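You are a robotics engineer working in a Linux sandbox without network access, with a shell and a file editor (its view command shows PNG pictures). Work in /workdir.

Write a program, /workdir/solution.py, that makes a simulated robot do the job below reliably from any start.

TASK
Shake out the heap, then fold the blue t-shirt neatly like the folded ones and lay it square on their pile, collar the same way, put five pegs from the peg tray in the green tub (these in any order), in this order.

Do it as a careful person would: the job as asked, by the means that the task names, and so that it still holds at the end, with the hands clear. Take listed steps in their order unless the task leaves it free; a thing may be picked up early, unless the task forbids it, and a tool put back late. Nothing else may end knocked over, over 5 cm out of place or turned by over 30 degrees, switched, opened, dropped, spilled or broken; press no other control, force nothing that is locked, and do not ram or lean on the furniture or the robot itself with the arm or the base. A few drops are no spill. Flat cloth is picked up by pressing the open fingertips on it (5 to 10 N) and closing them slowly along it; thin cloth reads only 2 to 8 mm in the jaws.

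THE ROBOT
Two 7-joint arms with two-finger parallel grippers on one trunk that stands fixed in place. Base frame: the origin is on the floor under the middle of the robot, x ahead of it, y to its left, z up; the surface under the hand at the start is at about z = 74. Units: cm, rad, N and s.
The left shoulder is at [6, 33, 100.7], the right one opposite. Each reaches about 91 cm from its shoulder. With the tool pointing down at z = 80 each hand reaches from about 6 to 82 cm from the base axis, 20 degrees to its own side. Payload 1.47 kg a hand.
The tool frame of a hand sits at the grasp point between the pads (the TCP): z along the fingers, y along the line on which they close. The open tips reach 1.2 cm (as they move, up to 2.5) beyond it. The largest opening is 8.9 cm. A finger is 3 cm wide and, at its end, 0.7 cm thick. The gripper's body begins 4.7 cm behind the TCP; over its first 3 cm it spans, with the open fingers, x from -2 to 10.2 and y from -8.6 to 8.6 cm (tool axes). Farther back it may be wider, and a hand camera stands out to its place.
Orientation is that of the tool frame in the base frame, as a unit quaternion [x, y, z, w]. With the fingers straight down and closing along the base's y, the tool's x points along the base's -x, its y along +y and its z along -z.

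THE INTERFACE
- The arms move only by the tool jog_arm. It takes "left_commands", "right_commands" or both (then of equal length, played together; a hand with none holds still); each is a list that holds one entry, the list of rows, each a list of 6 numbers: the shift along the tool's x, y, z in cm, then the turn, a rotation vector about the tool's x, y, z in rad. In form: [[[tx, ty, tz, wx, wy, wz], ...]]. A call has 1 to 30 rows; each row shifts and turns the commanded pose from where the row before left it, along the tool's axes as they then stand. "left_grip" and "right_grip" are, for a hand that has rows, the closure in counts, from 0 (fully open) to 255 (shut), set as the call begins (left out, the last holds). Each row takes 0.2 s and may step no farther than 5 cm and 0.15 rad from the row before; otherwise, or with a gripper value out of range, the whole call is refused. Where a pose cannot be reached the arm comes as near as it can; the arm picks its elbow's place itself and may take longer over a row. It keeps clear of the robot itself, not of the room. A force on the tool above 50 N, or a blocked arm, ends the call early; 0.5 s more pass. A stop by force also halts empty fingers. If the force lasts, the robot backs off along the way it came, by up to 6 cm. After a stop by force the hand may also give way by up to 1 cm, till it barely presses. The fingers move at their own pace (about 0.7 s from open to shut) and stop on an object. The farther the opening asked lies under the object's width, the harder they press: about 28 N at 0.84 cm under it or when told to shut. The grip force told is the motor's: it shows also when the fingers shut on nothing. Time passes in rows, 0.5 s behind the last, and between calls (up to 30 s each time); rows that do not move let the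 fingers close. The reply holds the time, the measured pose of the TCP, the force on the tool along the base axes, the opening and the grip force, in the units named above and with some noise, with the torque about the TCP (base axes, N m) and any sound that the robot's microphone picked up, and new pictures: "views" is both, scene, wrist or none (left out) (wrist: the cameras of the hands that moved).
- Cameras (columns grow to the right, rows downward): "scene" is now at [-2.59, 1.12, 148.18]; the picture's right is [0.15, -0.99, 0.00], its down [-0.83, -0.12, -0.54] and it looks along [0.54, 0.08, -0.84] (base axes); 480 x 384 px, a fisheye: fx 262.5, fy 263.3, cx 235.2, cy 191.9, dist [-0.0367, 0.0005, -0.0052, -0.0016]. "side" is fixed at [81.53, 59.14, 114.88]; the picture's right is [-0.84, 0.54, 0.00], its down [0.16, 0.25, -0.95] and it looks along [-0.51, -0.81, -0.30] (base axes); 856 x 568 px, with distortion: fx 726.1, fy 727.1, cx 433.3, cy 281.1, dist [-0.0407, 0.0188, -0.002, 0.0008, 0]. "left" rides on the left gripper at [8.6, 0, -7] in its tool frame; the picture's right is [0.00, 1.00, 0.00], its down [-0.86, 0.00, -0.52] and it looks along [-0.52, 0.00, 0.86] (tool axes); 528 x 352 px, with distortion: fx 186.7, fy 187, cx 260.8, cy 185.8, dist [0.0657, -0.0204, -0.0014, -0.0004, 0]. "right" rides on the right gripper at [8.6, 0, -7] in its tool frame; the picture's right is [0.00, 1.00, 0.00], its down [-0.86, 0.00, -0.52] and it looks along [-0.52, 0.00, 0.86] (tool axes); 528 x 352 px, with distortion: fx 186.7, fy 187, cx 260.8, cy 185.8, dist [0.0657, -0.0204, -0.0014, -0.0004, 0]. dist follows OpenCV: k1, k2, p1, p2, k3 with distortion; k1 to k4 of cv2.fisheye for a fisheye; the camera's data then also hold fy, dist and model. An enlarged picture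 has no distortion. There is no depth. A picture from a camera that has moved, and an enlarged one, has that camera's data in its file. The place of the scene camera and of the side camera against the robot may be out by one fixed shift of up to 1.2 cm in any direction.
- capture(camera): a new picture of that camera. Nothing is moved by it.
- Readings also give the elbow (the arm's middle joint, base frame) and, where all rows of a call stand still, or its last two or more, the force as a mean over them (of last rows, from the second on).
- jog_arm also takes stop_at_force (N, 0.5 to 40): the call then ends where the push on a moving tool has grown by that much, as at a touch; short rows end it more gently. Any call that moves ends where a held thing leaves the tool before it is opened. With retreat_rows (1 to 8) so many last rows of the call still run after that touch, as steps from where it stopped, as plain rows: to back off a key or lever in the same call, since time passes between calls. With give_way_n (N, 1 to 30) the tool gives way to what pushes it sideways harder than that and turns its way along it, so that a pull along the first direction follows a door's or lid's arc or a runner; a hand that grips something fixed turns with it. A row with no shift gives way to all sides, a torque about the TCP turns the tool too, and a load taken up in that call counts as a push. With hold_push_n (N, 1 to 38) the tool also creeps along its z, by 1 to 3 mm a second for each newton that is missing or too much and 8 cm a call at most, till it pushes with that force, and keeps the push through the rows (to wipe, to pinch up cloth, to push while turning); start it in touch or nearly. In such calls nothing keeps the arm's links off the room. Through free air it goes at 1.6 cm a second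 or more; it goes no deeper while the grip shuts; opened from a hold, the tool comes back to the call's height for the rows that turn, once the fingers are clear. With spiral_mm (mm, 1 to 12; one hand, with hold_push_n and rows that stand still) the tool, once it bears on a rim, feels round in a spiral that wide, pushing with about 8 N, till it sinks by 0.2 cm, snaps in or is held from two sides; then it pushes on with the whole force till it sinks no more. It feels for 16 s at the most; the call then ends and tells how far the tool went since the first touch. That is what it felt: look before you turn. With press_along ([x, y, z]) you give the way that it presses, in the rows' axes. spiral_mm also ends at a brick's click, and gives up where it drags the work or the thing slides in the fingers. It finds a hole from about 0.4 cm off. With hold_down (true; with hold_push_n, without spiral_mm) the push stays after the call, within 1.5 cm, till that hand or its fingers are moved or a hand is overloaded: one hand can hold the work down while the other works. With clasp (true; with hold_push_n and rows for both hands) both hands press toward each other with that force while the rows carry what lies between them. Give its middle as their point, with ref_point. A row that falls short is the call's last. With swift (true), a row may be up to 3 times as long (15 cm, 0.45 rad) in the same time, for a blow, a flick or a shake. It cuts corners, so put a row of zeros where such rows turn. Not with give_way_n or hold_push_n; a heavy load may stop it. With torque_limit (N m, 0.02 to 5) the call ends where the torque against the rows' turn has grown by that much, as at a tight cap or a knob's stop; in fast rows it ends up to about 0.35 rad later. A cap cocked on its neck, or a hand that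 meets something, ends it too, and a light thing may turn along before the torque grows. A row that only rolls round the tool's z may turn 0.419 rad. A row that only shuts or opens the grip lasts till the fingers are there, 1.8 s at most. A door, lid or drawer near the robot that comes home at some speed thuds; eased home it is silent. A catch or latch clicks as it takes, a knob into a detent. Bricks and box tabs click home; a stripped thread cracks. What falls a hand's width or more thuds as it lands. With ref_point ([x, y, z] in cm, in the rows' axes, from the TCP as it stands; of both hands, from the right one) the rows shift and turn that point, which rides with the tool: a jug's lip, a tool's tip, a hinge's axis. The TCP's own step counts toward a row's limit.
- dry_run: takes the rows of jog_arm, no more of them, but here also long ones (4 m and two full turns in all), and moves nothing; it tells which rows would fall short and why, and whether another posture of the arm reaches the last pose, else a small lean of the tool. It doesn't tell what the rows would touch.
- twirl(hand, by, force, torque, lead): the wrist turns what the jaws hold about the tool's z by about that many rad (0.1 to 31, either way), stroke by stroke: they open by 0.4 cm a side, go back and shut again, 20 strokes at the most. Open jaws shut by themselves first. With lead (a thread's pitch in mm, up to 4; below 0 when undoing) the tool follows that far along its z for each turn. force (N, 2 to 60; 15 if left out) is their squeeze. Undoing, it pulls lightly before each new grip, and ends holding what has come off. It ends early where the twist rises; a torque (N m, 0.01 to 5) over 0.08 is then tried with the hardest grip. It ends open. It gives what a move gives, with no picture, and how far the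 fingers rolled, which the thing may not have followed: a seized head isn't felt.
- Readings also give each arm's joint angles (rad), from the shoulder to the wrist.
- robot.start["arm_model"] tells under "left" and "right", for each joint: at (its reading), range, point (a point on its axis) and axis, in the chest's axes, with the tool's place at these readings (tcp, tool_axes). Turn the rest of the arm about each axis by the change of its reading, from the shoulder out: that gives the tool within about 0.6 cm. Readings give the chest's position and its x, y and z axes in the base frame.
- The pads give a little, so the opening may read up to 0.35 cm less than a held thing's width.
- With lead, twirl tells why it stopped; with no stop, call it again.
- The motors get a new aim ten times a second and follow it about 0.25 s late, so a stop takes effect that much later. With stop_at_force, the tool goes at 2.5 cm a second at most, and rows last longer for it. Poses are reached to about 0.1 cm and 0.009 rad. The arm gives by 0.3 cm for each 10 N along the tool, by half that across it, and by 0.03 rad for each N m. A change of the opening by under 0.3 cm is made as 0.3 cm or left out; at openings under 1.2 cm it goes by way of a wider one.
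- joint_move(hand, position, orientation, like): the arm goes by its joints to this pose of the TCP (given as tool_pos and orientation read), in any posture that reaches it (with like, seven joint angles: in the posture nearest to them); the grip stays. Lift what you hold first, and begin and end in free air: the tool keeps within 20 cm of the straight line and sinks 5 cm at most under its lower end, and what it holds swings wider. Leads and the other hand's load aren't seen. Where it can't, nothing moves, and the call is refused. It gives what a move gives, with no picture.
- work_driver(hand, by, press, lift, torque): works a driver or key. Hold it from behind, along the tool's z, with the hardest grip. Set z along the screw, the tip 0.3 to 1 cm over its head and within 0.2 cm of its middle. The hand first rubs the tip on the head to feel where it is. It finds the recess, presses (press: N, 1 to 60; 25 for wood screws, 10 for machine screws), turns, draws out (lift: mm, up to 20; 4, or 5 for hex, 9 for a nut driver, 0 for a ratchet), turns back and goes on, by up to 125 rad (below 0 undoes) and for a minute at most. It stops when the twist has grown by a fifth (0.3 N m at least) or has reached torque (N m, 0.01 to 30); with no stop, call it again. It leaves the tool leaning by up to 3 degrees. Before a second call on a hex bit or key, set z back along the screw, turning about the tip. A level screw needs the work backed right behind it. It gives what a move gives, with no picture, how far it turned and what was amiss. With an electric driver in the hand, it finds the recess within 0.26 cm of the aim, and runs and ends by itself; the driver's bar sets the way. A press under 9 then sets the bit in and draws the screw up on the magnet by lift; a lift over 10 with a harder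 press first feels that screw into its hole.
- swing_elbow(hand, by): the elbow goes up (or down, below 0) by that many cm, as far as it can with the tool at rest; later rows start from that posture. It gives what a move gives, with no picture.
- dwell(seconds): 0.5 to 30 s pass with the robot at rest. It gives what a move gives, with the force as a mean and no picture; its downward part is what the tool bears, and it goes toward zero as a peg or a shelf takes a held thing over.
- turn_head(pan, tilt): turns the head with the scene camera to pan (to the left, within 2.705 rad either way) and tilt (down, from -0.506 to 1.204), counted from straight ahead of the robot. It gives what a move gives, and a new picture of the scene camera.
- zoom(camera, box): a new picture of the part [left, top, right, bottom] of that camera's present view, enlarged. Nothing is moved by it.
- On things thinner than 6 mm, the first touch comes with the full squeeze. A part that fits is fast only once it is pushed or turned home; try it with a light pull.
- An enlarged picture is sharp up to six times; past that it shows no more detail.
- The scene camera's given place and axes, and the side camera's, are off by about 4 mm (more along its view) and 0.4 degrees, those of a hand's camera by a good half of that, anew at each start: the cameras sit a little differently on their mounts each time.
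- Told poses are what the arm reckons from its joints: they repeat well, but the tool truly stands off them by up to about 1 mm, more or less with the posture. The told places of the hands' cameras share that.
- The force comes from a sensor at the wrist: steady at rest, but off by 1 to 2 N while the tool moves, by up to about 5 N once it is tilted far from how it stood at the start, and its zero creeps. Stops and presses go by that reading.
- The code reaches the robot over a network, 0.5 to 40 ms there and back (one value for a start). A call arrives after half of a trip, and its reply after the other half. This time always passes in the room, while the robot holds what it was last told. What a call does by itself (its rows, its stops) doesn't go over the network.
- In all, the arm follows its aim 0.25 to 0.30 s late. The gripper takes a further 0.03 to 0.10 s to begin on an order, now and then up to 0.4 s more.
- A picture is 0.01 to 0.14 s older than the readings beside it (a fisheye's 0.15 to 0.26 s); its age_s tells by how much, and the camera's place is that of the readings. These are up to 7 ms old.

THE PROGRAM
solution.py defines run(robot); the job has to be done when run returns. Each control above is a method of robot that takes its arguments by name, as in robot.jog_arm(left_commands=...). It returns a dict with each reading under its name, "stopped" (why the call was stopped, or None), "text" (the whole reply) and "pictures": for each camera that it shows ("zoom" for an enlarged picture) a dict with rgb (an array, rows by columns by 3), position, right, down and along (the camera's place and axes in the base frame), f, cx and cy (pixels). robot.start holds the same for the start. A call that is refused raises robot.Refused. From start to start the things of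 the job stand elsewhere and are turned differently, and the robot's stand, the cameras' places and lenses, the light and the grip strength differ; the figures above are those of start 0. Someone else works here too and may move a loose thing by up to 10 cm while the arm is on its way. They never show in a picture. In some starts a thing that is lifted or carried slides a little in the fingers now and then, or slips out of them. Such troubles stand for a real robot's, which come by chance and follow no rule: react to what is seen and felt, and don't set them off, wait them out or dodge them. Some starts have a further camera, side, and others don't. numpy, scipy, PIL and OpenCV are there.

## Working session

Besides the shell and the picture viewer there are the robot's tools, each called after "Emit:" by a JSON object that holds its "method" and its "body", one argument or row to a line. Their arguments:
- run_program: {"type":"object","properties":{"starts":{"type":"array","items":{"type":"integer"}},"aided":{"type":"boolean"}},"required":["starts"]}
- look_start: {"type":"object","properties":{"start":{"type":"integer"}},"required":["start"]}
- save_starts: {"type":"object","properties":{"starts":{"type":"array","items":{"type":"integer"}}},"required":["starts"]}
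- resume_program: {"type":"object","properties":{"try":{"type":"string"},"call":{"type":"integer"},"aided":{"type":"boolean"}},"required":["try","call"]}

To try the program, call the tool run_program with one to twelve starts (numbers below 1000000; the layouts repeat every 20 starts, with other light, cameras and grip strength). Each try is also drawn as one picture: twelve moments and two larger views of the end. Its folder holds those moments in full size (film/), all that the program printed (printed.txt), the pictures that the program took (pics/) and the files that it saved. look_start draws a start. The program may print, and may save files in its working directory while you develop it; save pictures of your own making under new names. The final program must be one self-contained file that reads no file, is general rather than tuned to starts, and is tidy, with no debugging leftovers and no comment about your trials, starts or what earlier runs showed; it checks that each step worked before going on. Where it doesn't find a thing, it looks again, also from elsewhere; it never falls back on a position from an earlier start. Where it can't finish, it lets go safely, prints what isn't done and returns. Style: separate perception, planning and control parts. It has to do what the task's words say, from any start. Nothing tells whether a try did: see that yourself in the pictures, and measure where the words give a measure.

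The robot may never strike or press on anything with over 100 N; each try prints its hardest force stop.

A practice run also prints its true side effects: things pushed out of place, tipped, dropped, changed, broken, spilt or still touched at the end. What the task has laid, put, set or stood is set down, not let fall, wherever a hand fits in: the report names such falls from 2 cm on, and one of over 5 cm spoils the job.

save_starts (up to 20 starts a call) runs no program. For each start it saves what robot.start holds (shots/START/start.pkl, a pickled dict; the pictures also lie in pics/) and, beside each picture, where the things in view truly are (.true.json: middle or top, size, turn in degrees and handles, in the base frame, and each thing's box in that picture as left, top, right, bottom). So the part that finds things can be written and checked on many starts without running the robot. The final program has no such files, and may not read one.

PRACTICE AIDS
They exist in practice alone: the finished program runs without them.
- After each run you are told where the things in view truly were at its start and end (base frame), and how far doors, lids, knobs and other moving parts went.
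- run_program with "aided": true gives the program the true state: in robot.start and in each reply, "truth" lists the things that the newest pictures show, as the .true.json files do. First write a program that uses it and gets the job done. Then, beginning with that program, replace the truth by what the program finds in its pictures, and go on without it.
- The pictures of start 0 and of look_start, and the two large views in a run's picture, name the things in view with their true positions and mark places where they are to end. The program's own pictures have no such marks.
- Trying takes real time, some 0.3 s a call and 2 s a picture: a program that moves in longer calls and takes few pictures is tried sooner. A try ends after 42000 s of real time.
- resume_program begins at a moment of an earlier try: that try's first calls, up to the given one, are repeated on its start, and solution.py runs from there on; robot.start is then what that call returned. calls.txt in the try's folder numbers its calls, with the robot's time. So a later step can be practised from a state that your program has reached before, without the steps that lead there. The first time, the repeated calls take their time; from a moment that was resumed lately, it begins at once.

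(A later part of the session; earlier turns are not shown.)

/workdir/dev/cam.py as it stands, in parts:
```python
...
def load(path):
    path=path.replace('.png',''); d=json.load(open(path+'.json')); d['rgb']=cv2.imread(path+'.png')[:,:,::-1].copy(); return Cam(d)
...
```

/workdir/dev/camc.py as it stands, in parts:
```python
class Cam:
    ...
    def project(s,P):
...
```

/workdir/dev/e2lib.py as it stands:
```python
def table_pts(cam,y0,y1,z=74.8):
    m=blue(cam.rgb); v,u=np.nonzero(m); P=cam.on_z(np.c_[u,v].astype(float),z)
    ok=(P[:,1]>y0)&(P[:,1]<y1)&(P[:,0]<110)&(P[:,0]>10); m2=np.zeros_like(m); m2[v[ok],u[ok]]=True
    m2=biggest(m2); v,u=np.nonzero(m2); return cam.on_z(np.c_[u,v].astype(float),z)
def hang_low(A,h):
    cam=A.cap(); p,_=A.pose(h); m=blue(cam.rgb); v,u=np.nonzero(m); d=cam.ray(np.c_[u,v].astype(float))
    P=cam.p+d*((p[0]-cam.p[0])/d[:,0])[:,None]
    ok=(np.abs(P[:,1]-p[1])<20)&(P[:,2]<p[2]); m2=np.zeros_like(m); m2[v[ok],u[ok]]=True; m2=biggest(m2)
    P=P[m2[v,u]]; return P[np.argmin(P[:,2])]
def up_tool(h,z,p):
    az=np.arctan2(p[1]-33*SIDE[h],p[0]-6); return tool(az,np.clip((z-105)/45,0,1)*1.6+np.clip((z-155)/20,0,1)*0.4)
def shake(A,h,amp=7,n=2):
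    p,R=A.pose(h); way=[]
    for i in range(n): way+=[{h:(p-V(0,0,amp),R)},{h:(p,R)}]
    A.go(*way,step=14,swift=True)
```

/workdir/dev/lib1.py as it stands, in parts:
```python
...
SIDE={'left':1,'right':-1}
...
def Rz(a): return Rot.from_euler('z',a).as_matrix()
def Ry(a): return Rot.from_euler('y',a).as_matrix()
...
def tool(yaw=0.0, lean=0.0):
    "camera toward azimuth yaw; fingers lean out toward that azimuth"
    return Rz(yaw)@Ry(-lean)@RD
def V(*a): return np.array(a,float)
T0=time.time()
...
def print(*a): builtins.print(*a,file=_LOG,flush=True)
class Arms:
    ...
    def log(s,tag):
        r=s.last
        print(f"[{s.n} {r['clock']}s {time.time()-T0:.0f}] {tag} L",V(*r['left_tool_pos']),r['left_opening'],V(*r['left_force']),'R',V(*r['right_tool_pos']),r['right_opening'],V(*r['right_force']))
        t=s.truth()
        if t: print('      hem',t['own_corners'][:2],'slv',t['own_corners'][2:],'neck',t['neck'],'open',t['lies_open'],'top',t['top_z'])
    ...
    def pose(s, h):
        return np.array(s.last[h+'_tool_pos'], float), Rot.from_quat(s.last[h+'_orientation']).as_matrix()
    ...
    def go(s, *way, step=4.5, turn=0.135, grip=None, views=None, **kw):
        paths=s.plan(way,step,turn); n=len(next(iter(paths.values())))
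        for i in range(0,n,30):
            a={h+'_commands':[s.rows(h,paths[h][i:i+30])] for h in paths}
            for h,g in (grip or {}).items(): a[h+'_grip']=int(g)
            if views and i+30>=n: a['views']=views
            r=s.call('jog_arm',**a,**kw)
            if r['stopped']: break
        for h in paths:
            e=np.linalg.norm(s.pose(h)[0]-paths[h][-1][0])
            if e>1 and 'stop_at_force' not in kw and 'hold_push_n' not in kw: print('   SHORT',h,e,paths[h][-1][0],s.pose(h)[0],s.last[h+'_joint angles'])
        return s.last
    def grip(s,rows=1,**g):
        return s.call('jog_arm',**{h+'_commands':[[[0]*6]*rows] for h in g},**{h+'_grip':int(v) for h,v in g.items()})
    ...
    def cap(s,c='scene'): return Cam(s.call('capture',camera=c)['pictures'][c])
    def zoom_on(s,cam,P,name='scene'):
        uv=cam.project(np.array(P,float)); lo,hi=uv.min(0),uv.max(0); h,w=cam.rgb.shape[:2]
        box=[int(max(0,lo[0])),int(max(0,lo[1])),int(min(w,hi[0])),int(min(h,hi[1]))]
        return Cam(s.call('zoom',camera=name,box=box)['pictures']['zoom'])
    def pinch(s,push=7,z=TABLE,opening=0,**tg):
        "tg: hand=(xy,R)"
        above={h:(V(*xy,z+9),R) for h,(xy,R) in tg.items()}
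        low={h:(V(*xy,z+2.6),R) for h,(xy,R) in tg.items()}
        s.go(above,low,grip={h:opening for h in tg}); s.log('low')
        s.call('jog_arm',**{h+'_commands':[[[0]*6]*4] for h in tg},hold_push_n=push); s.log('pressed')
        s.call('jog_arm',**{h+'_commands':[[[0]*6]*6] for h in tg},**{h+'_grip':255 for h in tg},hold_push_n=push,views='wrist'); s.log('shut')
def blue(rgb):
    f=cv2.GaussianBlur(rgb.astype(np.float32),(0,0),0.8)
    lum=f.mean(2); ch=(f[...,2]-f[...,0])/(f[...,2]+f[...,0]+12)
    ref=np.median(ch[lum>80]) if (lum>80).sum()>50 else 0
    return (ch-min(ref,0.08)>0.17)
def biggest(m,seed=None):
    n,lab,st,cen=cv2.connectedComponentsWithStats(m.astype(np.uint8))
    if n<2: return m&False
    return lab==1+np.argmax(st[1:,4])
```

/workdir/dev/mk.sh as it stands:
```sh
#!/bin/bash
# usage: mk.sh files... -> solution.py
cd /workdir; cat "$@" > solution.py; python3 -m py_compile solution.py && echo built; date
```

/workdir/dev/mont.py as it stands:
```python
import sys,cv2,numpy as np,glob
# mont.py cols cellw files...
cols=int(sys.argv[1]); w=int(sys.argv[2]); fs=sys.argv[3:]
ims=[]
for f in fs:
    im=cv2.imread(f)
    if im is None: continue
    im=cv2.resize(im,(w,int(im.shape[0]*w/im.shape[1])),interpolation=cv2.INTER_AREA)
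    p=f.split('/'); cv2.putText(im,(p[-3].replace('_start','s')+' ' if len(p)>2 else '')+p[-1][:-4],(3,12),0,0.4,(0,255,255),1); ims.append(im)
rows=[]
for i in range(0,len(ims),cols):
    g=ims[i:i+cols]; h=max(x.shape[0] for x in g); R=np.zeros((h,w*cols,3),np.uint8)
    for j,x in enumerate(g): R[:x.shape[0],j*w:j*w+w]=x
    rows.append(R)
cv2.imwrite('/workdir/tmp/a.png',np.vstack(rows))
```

View /workdir/tmp/a.png

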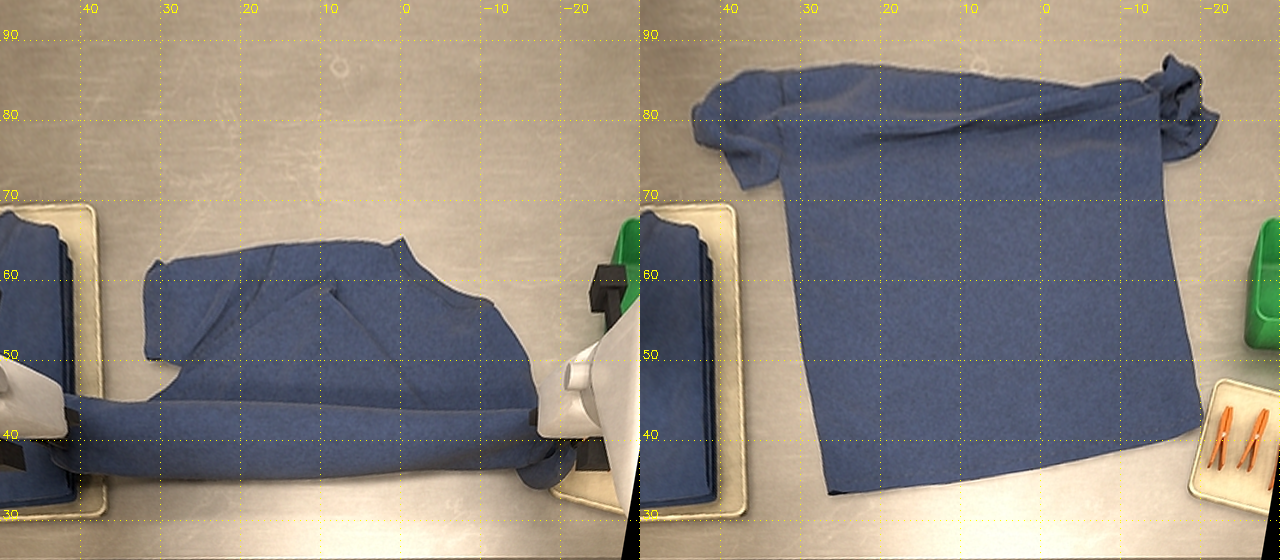

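```bash
cd /workdir
cat > dev/outl.py <<'EOF'
def plan_view(cam,z,box,res=0.2):
    x0,x1,y0,y1=box
    X,Y=np.meshgrid(np.arange(x1,x0,-res),np.arange(y1,y0,-res),indexing='ij')
    uv=cam.project(np.stack([X,Y,np.full_like(X,z)],-1)).astype(np.float32)
    return cv2.remap(cam.rgb,uv[...,0],uv[...,1],cv2.INTER_LINEAR)
def resample(P,step,closed=True):
    if closed: P=np.vstack([P,P[:1]])
    s=np.r_[0,np.cumsum(np.linalg.norm(np.diff(P,axis=0),axis=1))]; t=np.arange(0,s[-1],step)
    return np.c_[np.interp(t,s,P[:,0]),np.interp(t,s,P[:,1])]
def outline(cam,y0,y1,z=74.6,res=0.2):
    from scipy.ndimage import gaussian_filter1d
    box=(12,108,y0,y1); m=biggest(blue(plan_view(cam,z,box,res)))
    c=max(cv2.findContours(m.astype(np.uint8),cv2.RETR_EXTERNAL,cv2.CHAIN_APPROX_NONE)[0],key=len)[:,0].astype(float)
    P=np.c_[box[1]-c[:,1]*res,box[3]-c[:,0]*res]; P=gaussian_filter1d(P,1.5,axis=0,mode='wrap')
    if np.sum(P[:,0]*np.roll(P[:,1],-1)-P[:,1]*np.roll(P[:,0],-1))<0: P=P[::-1]
    return resample(P,0.5)
def find_neck(P,arm=9.0):
    best=[]
    for sl in (0.4,0.6):
        t=np.linspace(-7,7,29); arc=np.c_[-1.7*(1-(t/7)**2),t]
        T=resample(np.vstack([[-arm*np.sin(sl),-7-arm*np.cos(sl)],arc,[-arm*np.sin(sl),7+arm*np.cos(sl)]]),0.5,False)
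        Tz=T[:,0]+1j*T[:,1]; m=Tz.mean(); Tz=Tz-m; n=len(T); Z=P[:,0]+1j*P[:,1]
        W=Z[(np.arange(len(Z))[:,None]+np.arange(n))%len(Z)]; c=W.mean(1); W=W-c[:,None]
        a=W@Tz.conj(); a/=np.abs(a); e=np.sqrt((np.abs(W-a[:,None]*Tz)**2).mean(1)); i=np.argmin(e)
        best.append((e[i],(i+n//2)%len(Z),c[i]-a[i]*m,a[i]))
    return min(best,key=lambda b:b[0])
def edge_pt(P,i,inset):
    n=len(P); t=P[(i+4)%n]-P[(i-4)%n]; t/=np.linalg.norm(t)
    return P[i%n]+inset*V(-t[1],t[0]),t
EOF
cat > dev/e5.py <<'EOF'
def run(robot):
    A=Arms(robot); yc=10
    cam=A.cap()
    A.go({'left':(V(64,38,118),tool(0,0.7)),'right':(V(64,-18,118),tool(0,0.7))},{'left':(V(36,38,86),tool(0,0.3)),'right':(V(36,-18,86),tool(0,0.3))},
      {'left':(V(33,31,79),tool(0,0.0)),'right':(V(33,-14,79),tool(0,0.0))}); A.log('laid')
    A.grip(left=100,right=100)
    A.go({'left':(V(33,33,92),tool(0)),'right':(V(33,-16,92),tool(0))},{'left':(V(42,46,100),tool(0)),'right':(V(40,-30,100),tool(0))})
    z=A.zoom_on(cam,[[25,yc+30,74],[25,yc-30,74],[75,yc,74]]); A.log('look')
    P=outline(z,-24,37); e,i,c,a=find_neck(P); print('neck',e,c,np.angle(a))
    gl,tl=edge_pt(P,i+30,1.0); gr,tr=edge_pt(P,i-30,1.0); print(gl,tl,gr,tr)
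    Rl=tool(np.arctan2(tl[1],tl[0])); Rr=tool(np.arctan2(-tr[1],-tr[0]))
    A.go({'left':(V(*gl,92),Rl),'right':(V(*gr,92),Rr)},grip={'left':120,'right':120},views='wrist'); A.log('above')
    A.pinch(opening=120,left=(gl,Rl),right=(gr,Rr))
    w=12
    def both(x,z,l,**k): return dict({'left':(V(x,yc+w,z),Ry(-l)@tool(1.57)),'right':(V(x,yc-w,z),Ry(-l)@tool(-1.57))},**k)
    A.go({'left':(V(*gl,86),None),'right':(V(*gr,86),None)},both(48,112,0.3),both(46,146,1.2)); A.log('up')
    for w in (13,14,15):
        A.go(both(46,146,1.2)); A.log('apart')
        if abs(A.last['left_force'][1]-A.last['right_force'][1])>2.5: break
    A.zoom_on(cam,[[46,45,150],[46,-25,150],[46,10,78]])
    A.go(both(54,152,1.2),both(42,142,1.2),both(54,152,1.2),both(44,146,1.2),both(44,146,1.2,rows=3),step=14,swift=True); A.log('shaken')
    A.zoom_on(cam,[[46,45,150],[46,-25,150],[46,10,78]])
    A.zoom_on(cam,[[46,25,150],[46,-5,150],[46,10,125]])
    A.go(both(24,140,0.8),both(24,137,0.8),both(86,81,0.8),both(88,78,0.8)); A.log('laid')
    print(A.last['left_joint angles'],A.last['right_joint angles'])
    z=A.zoom_on(cam,[[20,yc+38,74],[20,yc-38,74],[98,yc,74]])
    A.grip(left=140,right=140)
    A.go(both(84,88,0.8),{'left':(V(45,48,105),tool(0)),'right':(V(42,-32,105),tool(0))}); A.log('free')
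    z=A.zoom_on(cam,[[20,yc+38,74],[20,yc-38,74],[98,yc,74]])
    z=A.zoom_on(cam,[[78,yc+15,74],[78,yc-15,74],[98,yc,74]])
EOF
dev/mk.sh dev/lib1.py dev/camc.py dev/kin.py dev/e2lib.py dev/outl.py dev/e5.py; cd tmp; python3 -c "
import sys; sys.path[:0]=['..','../dev']
import solution as S, cam
P=S.outline(cam.load('../runs/006_start13/pics/050_zoom'),-24,37); print(S.find_neck(P))
P=S.outline(cam.load('../runs/006_start13/pics/070_zoom'),-24,37); print(S.find_neck(P))"
```

```text
built
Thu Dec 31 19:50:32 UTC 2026
(np.float64(0.36100289015296466), np.int64(291), np.complex128(60.41824111114441-6.695440368740356j), np.complex128(0.8287502668533704-0.5596186158362384j))
(np.float64(0.7609093615580523), np.int64(349), np.complex128(37.03014105953096-6.584784894671647j), np.complex128(-0.9708997274756795-0.23948636534811604j))
```

Emit:
{"method": "resume_program", "body": {
  "try": "005_start13",
  "call": 35,
  "aided": true
}}

```text
start 13: the program ran to its end; ended at 130 s after 23 calls; force stops 0; side effects: ts shirt on the floor; picture: runs/008_start13/film.png
truly, at the start (base frame, cm): blue t-shirt middle [54.7, 9.7, 78.4], its own corners (two of the hem, then the upper outer ends) [[45.2, 8.8, 74.5], [55.7, 11.5, 74.2], [46.7, -3.0, 75.1], [47.7, 15.7, 74.1]], the middle of its top edge [65.6, 6.5, 74.5], 12% lying open; peg middle [40.9, -22.3, 75.3], turned 77.0 degrees; tub top [57.7, -32.7, 74.4], turned -94.0 degrees; peg middle [38.1, -29.9, 75.3], turned 78.0 degrees; peg middle [37.7, -38.0, 75.3], turned 80.0 degrees; peg middle [37.9, -34.0, 75.3], turned 71.0 degrees; peg middle [40.7, -26.4, 75.3], turned 70.0 degrees; peg tray middle [38.9, -30.1, 74.6], turned 75.0 degrees; green tub middle [57.7, -32.7, 77.0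], turned -94.0 degrees
truly, at the end (base frame, cm): blue t-shirt middle [21.4, 9.0, 5.0], its own corners (two of the hem, then the upper outer ends) [[38.0, 9.2, 1.8], [40.5, -1.7, 0.2], [11.1, 16.8, 5.7], [4.9, 23.5, 5.2]], the middle of its top edge [17.0, 22.5, 0.9], 23% lying open; peg middle [40.9, -22.3, 75.3], turned 77.0 degrees; tub top [57.7, -32.7, 74.4], turned -94.0 degrees; peg middle [38.1, -29.9, 75.3], turned 78.0 degrees; peg middle [37.7, -38.0, 75.3], turned 80.0 degrees; peg middle [37.9, -34.0, 75.3], turned 71.0 degrees; peg middle [40.7, -26.4, 75.3], turned 70.0 degrees; folded t-shirt middle [50.1, 54.3, 77.4], turned -88.0 degrees; folded t-shirt middle [51.2, 54.8, 75.4], turned -88.0 degrees; peg tray middle [38.9, -30.1, 74.6], turned 75.0 degrees; linen tray middle [50.5, 54.4, 74.6], turned -88.0 degrees; green tub middle [57.7, -32.7, 77.0], turned -94.0 degrees
```

```bash
cd /workdir; d=$(ls -d runs/* | tail -1); cut -c1-170 $d/log.txt; python3 dev/mont.py 4 420 $(ls $d/pics/*zoom.png)
```

```text
[2 85.3s 62] laid L [33.2 31.1 78.9] 0.61 [0.6 0.4 0.4] R [ 32.9 -13.7  79.1] 0.4 [-0.1 -0.1  0.1]
      hem [[60.2, 9.2, 76.4], [36.9, 36.2, 79.2]] slv [[61.0, 28.7, 74.1], [31.5, -17.9, 77.2]] neck [61.0, -5.2, 74.2] open 0.49 top 80.0
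[5 89.2s 87] look L [ 42.   46.1 100. ] 5.44 [ 0.2  0.1 -0.3] R [ 40.1 -30.  100. ] 5.44 [-0.1  0.2  0.1]
      hem [[60.2, 9.2, 76.4], [37.0, 38.4, 77.8]] slv [[61.0, 28.7, 74.1], [30.1, -19.1, 75.1]] neck [61.0, -5.2, 74.2] open 0.5 top 80.7
neck 0.445176397760945 (60.57335308647717-6.195811671962143j) -0.5672859989318456
[63.4  7.5] [0. 1.] [ 49.6 -15. ] [0.9 0.5]
[6 95.1s 91] above L [63.3  7.5 92. ] 4.72 [ 0.   0.3 -0.2] R [ 49.7 -15.1  92. ] 4.77 [-0.1  0.   0. ]
      hem [[60.2, 9.2, 76.4], [37.0, 38.4, 77.8]] slv [[61.0, 28.7, 74.1], [30.1, -19.1, 75.1]] neck [61.0, -5.2, 74.2] open 0.5 top 80.7
[7 96.9s 95] low L [63.3  7.5 76.6] 4.72 [0.3 0.1 0.2] R [ 49.6 -15.1  76.6] 4.77 [0.1 0.  1.3]
      hem [[60.2, 9.2, 76.2], [37.0, 38.4, 77.8]] slv [[61.0, 28.7, 74.1], [30.1, -19.1, 75.1]] neck [60.9, -5.2, 74.2] open 0.5 top 80.7
[8 98.2s 106] pressed L [63.5  7.4 76.5] 4.8 [-0.7  0.4  6.8] R [ 49.7 -15.   76.5] 4.8 [-1.4  0.   6.6]
      hem [[60.3, 9.2, 76.4], [37.0, 38.4, 77.8]] slv [[61.0, 28.7, 74.1], [30.1, -19.1, 75.1]] neck [60.9, -5.2, 74.2] open 0.5 top 80.7
[9 104.8s 196] shut L [63.5  7.2 76.7] 0.4 [-2.3 -0.2  6.9] R [ 49.8 -15.   76.7] 0.35 [0.7 1.4 7.2]
      hem [[62.1, 8.8, 76.4], [38.1, 38.2, 77.6]] slv [[61.2, 28.7, 74.1], [30.6, -18.9, 75.2]] neck [61.6, -5.2, 75.1] open 0.48 top 80.5
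[10 110.2s 259] up L [ 46.1  21.9 145.5] 0.4 [-0.1 -0.3 -1.1] R [ 46.1  -1.9 145.5] 0.35 [-0.8 -0.3  0.2]
      hem [[50.4, -11.3, 84.7], [47.0, 23.7, 82.8]] slv [[52.6, 25.9, 124.9], [55.1, -7.0, 129.6]] neck [52.2, 12.0, 143.9] open 0.09 top 148.2
[11 111.0s 267] apart L [ 46.   22.9 146. ] 0.4 [ 0.3 -1.  -1.1] R [ 46.  -3. 146.] 0.35 [-0.7  0.2  0.6]
      hem [[49.1, -11.3, 85.1], [48.7, 23.9, 83.3]] slv [[52.9, 26.8, 125.4], [54.5, -7.7, 129.9]] neck [44.7, 11.2, 147.3] open 0.1 top 150.0
[12 111.8s 274] apart L [ 46.   23.9 146.1] 0.4 [-0.3 -3.1 -0.9] R [ 45.9  -3.9 146. ] 0.35 [-0.9  2.8  0.4]
      hem [[49.4, -9.5, 85.1], [48.9, 22.9, 83.5]] slv [[53.0, 27.2, 125.4], [54.4, -8.5, 129.9]] neck [46.4, 11.4, 148.2] open 0.09 top 150.1
[14 115.5s 311] shaken L [ 44.   24.  145.9] 0.4 [-0.1 -2.9 -0.9] R [ 43.9  -3.9 146. ] 0.35 [-0.9  2.6  0.2]
      hem [[41.6, -11.0, 85.2], [43.7, 27.2, 83.0]] slv [[52.3, 27.5, 125.3], [50.9, -11.6, 129.5]] neck [44.7, 11.4, 148.0] open 0.12 top 149.8
   SHORT right 87.63521723599479 [88. -4. 78.] [ 27.   -4.1 140.9] [0.644, -0.389, 0.518, 1.36, -0.586, 1.696, 2.529]
   SHORT left 89.02189168962879 [88. 24. 78.] [ 24.1  23.9 139.9] [0.241, -0.935, 0.185, 1.695, -0.141, 1.625, 1.923]
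[17 118.8s 340] laid L [ 24.1  23.9 139.9] 0.4 [ 0.8 -3.3 -1.2] R [ 27.   -4.1 140.9] 0.35 [-1.2  3.7 -0.3]
      hem [[17.3, -9.2, 80.4], [20.1, 22.8, 76.2]] slv [[28.1, 27.1, 117.7], [31.7, -12.5, 123.5]] neck [27.0, 11.5, 142.1] open 0.13 top 142.7
[0.241, -0.935, 0.185, 1.695, -0.141, 1.625, 1.923] [0.644, -0.389, 0.518, 1.36, -0.586, 1.696, 2.529]
[21 129.7s 437] free L [ 45.1  48.1 105.2] 4.0 [-0.1 -0.1 -0.2] R [ 41.9 -32.  105. ] 3.97 [-0.2  0.3 -0.1]
      hem [[38.0, 9.2, 1.8], [40.5, -1.7, 0.2]] slv [[11.1, 16.8, 5.7], [4.9, 23.5, 5.2]] neck [17.0, 22.5, 0.9] open 0.23 top 13.3
```

View /workdir/tmp/a.png

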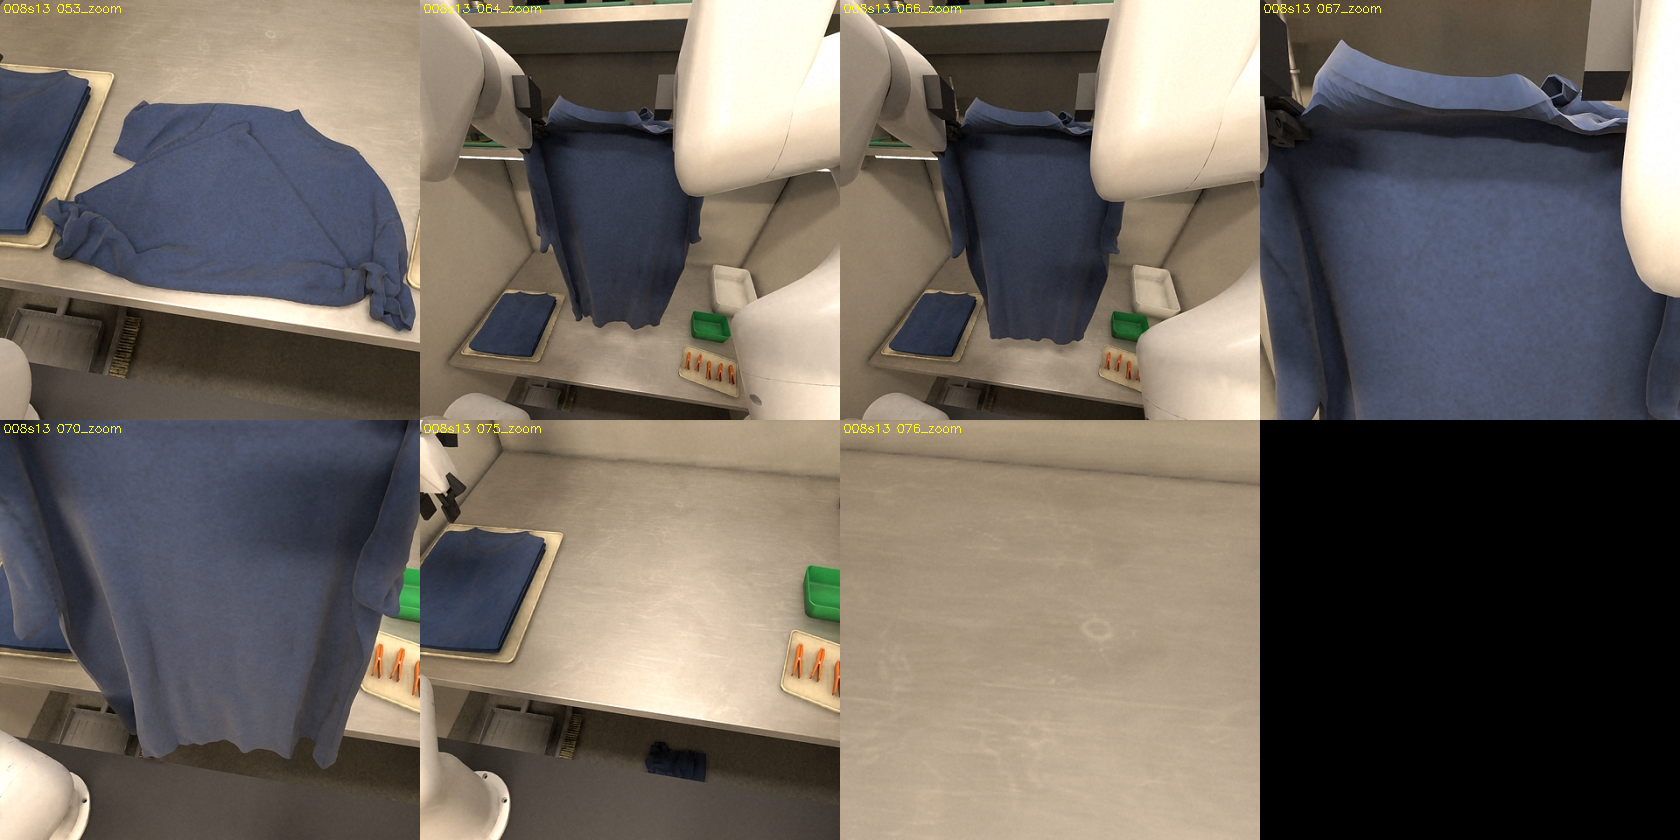

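```bash
cd /workdir
python3 - <<'EOF'
s=open('dev/lib1.py').read()
s=s.replace("s.last[h+'_joint angles'])\n        return s.last","s.last[h+'_joint angles'],[l for l in s.last['text'].split('\\n') if not l.startswith(('left_','right_','chest','clock','head'))])\n        return s.last")
s=s.replace("def V(*a)","def lean(az,a): return Rz(az)@Ry(-a)@Rz(-az)\ndef radial(h,p): return np.arctan2(p[1]-33*SIDE[h],p[0]-6)\ndef V(*a)")
open('dev/lib1.py','w').write(s)
EOF
cat > dev/e6.py <<'EOF'
def at(h,x,y,z,l,yaw=0):
    p=V(x,y,z); return (p,lean(radial(h,p),l)@tool(yaw))
def run(robot):
    A=Arms(robot); yc=8
    cam=A.cap()
    A.go({'left':at('left',46,35,122,0.6,-0.3),'right':at('right',22,-17,120,0.2,-0.3)},
         {'left':at('left',78,34,84,0.5,-0.3),'right':at('right',52,-19,82,0.0,-0.3)},
         {'left':at('left',78,33,79,0.5,-0.3),'right':at('right',53,-17,79,0.0,-0.3)}); A.log('laid')
    A.grip(left=100,right=100)
    A.go({'left':at('left',76,35,90,0.5),'right':at('right',53,-19,92,0.0)},{'left':(V(45,48,100),tool(0)),'right':(V(42,-32,100),tool(0))})
    z=A.zoom_on(cam,[[22,yc+32,74],[22,yc-32,74],[85,yc,74]]); A.log('look')
    P=outline(z,-26,37); e,i,c,a=find_neck(P); print('neck',e,c,np.angle(a))
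    gl,tl=edge_pt(P,i-54,1.0); gr,tr=edge_pt(P,i+54,1.0); print(gl,tl,gr,tr)
    wrap=lambda a:(a+np.pi/2)%np.pi-np.pi/2
    yl=wrap(np.arctan2(tl[1],tl[0])); yr=wrap(np.arctan2(tr[1],tr[0])); Rl=tool(yl); Rr=tool(yr)
    A.go({'left':(V(*gl,92),Rl),'right':(V(*gr,92),Rr)},grip={'left':120,'right':120},views='wrist'); A.log('above')
    A.pinch(opening=120,left=(gl,Rl),right=(gr,Rr))
    w=21
    def both(x,z,l,**k): return dict({'left':at('left',x,yc+w,z,l,yl),'right':at('right',x,yc-w,z,l,yr)},**k)
    A.go({'left':(V(*gl,86),None),'right':(V(*gr,86),None)},both(48,112,0.2),both(46,138,0.8)); A.log('up')
    for w in (22.5,23.5,24.5,25.5):
        A.go(both(46,138,0.8)); A.log('apart')
        if abs(A.last['left_force'][1]-A.last['right_force'][1])>2.5: break
    A.go(both(54,144,0.8),both(42,134,0.8),both(54,144,0.8),both(44,138,0.8),both(44,138,0.8,rows=3),step=14,swift=True); A.log('shaken')
    A.zoom_on(cam,[[46,45,145],[46,-25,145],[46,10,78]])
    A.go(both(27,133,0.5),both(78,82,0.5),both(80,78,0.5)); A.log('laid')
    if A.pose('left')[0][2]>82: return
    z=A.zoom_on(cam,[[20,yc+38,74],[20,yc-38,74],[98,yc,74]])
    A.grip(left=140,right=140); w+=1
    A.go(both(80,88,0.5),{'left':(V(45,48,105),tool(0)),'right':(V(42,-32,105),tool(0))}); A.log('free')
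    z=A.zoom_on(cam,[[20,yc+38,74],[20,yc-38,74],[98,yc,74]])
    z=A.zoom_on(cam,[[60,yc+25,74],[60,yc-25,74],[90,yc,74]])
EOF
dev/mk.sh dev/lib1.py dev/camc.py dev/kin.py dev/e2lib.py dev/outl.py dev/e6.py
```

```text
built
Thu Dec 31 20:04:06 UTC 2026
```

Emit:
{"method": "resume_program", "body": {
  "try": "005_start13",
  "call": 35,
  "aided": true
}}

```text
start 13: the program ran to its end; ended at 119 s after 19 calls; force stops 0; side effects: none; picture: runs/009_start13/film.png
truly, at the start (base frame, cm): blue t-shirt middle [54.7, 9.7, 78.4], its own corners (two of the hem, then the upper outer ends) [[45.2, 8.8, 74.5], [55.7, 11.5, 74.2], [46.7, -3.0, 75.1], [47.7, 15.7, 74.1]], the middle of its top edge [65.6, 6.5, 74.5], 12% lying open; peg middle [40.9, -22.3, 75.3], turned 77.0 degrees; tub top [57.7, -32.7, 74.4], turned -94.0 degrees; peg middle [38.1, -29.9, 75.3], turned 78.0 degrees; peg middle [37.7, -38.0, 75.3], turned 80.0 degrees; peg middle [37.9, -34.0, 75.3], turned 71.0 degrees; peg middle [40.7, -26.4, 75.3], turned 70.0 degrees; peg tray middle [38.9, -30.1, 74.6], turned 75.0 degrees; green tub middle [57.7, -32.7, 77.0], turned -94.0 degrees
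truly, at the end (base frame, cm): blue t-shirt middle [65.5, 6.4, 74.9], its own corners (two of the hem, then the upper outer ends) [[38.8, 5.1, 74.2], [50.2, 34.7, 74.3], [72.7, 25.6, 76.1], [59.0, -15.9, 76.8]], the middle of its top edge [77.7, -9.8, 76.0], 61% lying open; peg middle [40.9, -22.3, 75.3], turned 77.0 degrees; tub top [57.7, -32.7, 74.4], turned -94.0 degrees; peg middle [38.1, -29.9, 75.3], turned 78.0 degrees; peg middle [37.7, -38.0, 75.3], turned 80.0 degrees; peg middle [37.9, -34.0, 75.3], turned 71.0 degrees; peg middle [40.7, -26.4, 75.3], turned 70.0 degrees; folded t-shirt middle [50.1, 54.3, 77.4], turned -88.0 degrees; folded t-shirt middle [51.2, 54.8, 75.4], turned -88.0 degrees; peg tray middle [38.9, -30.1, 74.6], turned 75.0 degrees; linen tray middle [50.5, 54.4, 74.6], turned -88.0 degrees; green tub middle [57.7, -32.7, 77.0], turned -94.0 degrees
```

```bash
cd /workdir; d=$(ls -d runs/* | tail -1); egrep -A1 'look|neck 0|SHORT|STOP|shut|shaken|laid|free' $d/log.txt | cut -c1-330; python3 dev/mont.py 3 460 $(ls $d/pics/*zoom.png)
```

```text
[2 86.5s 87] laid L [78.3 33.3 79.1] 0.48 [ 0.  -0.6 -0.2] R [ 52.9 -16.7  79. ] 0.4 [0.3 0.4 0.2]
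      hem [[55.3, 9.7, 74.2], [81.3, 35.6, 74.2]] slv [[41.9, 33.3, 74.3], [48.5, -18.3, 75.1]] neck [42.9, -0.4, 75.0] open 0.49 top 80.1
[5 91.2s 112] look L [ 45.   48.1 100. ] 5.36 [ 0.2  0.3 -0.4] R [ 42.  -31.9 100.1] 5.36 [-0.1  0.1  0.2]
      hem [[55.3, 9.7, 74.2], [81.3, 35.6, 74.2]] slv [[41.9, 33.3, 74.3], [48.8, -19.5, 74.5]] neck [42.9, -0.4, 75.0] open 0.54 top 79.3
neck 0.6549154636147227 (36.39830720692122+20.174853781228855j) 2.9665746476508263
[52.6 31.3] [-0.9  0.4] [42.4 -2.4] [-0.7 -0.7]
--
[9 100.5s 193] shut L [52.8 31.2 76.7] 0.4 [-0.3 -0.8  7.7] R [42.6 -2.3 76.8] 0.35 [-0.2 -1.   7.5]
      hem [[55.4, 9.8, 74.2], [81.3, 35.6, 74.2]] slv [[42.9, 34.6, 74.3], [48.8, -20.1, 74.6]] neck [43.9, -0.9, 75.2] open 0.53 top 79.3
--
[12 107.8s 294] shaken L [ 44.   30.5 138. ] 0.4 [ 0.2 -5.  -0.9] R [ 44.  -14.5 137.9] 0.32 [-0.7  4.5 -0.4]
      hem [[43.0, 3.6, 78.8], [36.8, 30.4, 95.8]] slv [[41.6, 29.6, 126.3], [54.3, -14.9, 111.0]] neck [44.9, -7.6, 132.7] open 0.13 top 138.9
[14 112.8s 361] laid L [80.2 30.7 78.4] 0.4 [ 0.2 -5.5  0.2] R [ 80.1 -14.6  78.2] 0.32 [-0.9  5.4  0.9]
      hem [[38.8, 5.1, 74.2], [50.0, 34.5, 74.2]] slv [[71.4, 29.6, 75.0], [59.2, -15.7, 76.9]] neck [78.3, -8.0, 75.3] open 0.61 top 78.8
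[17 118.5s 394] free L [ 45.   48.4 104.8] 4.0 [ 0.2  0.2 -0.1] R [ 42.1 -32.3 104.7] 4.0 [-0.1  0.1 -0.1]
      hem [[38.8, 5.1, 74.2], [50.2, 34.7, 74.3]] slv [[72.7, 25.6, 76.1], [59.0, -15.9, 76.8]] neck [77.7, -9.8, 76.0] open 0.61 top 79.3
```

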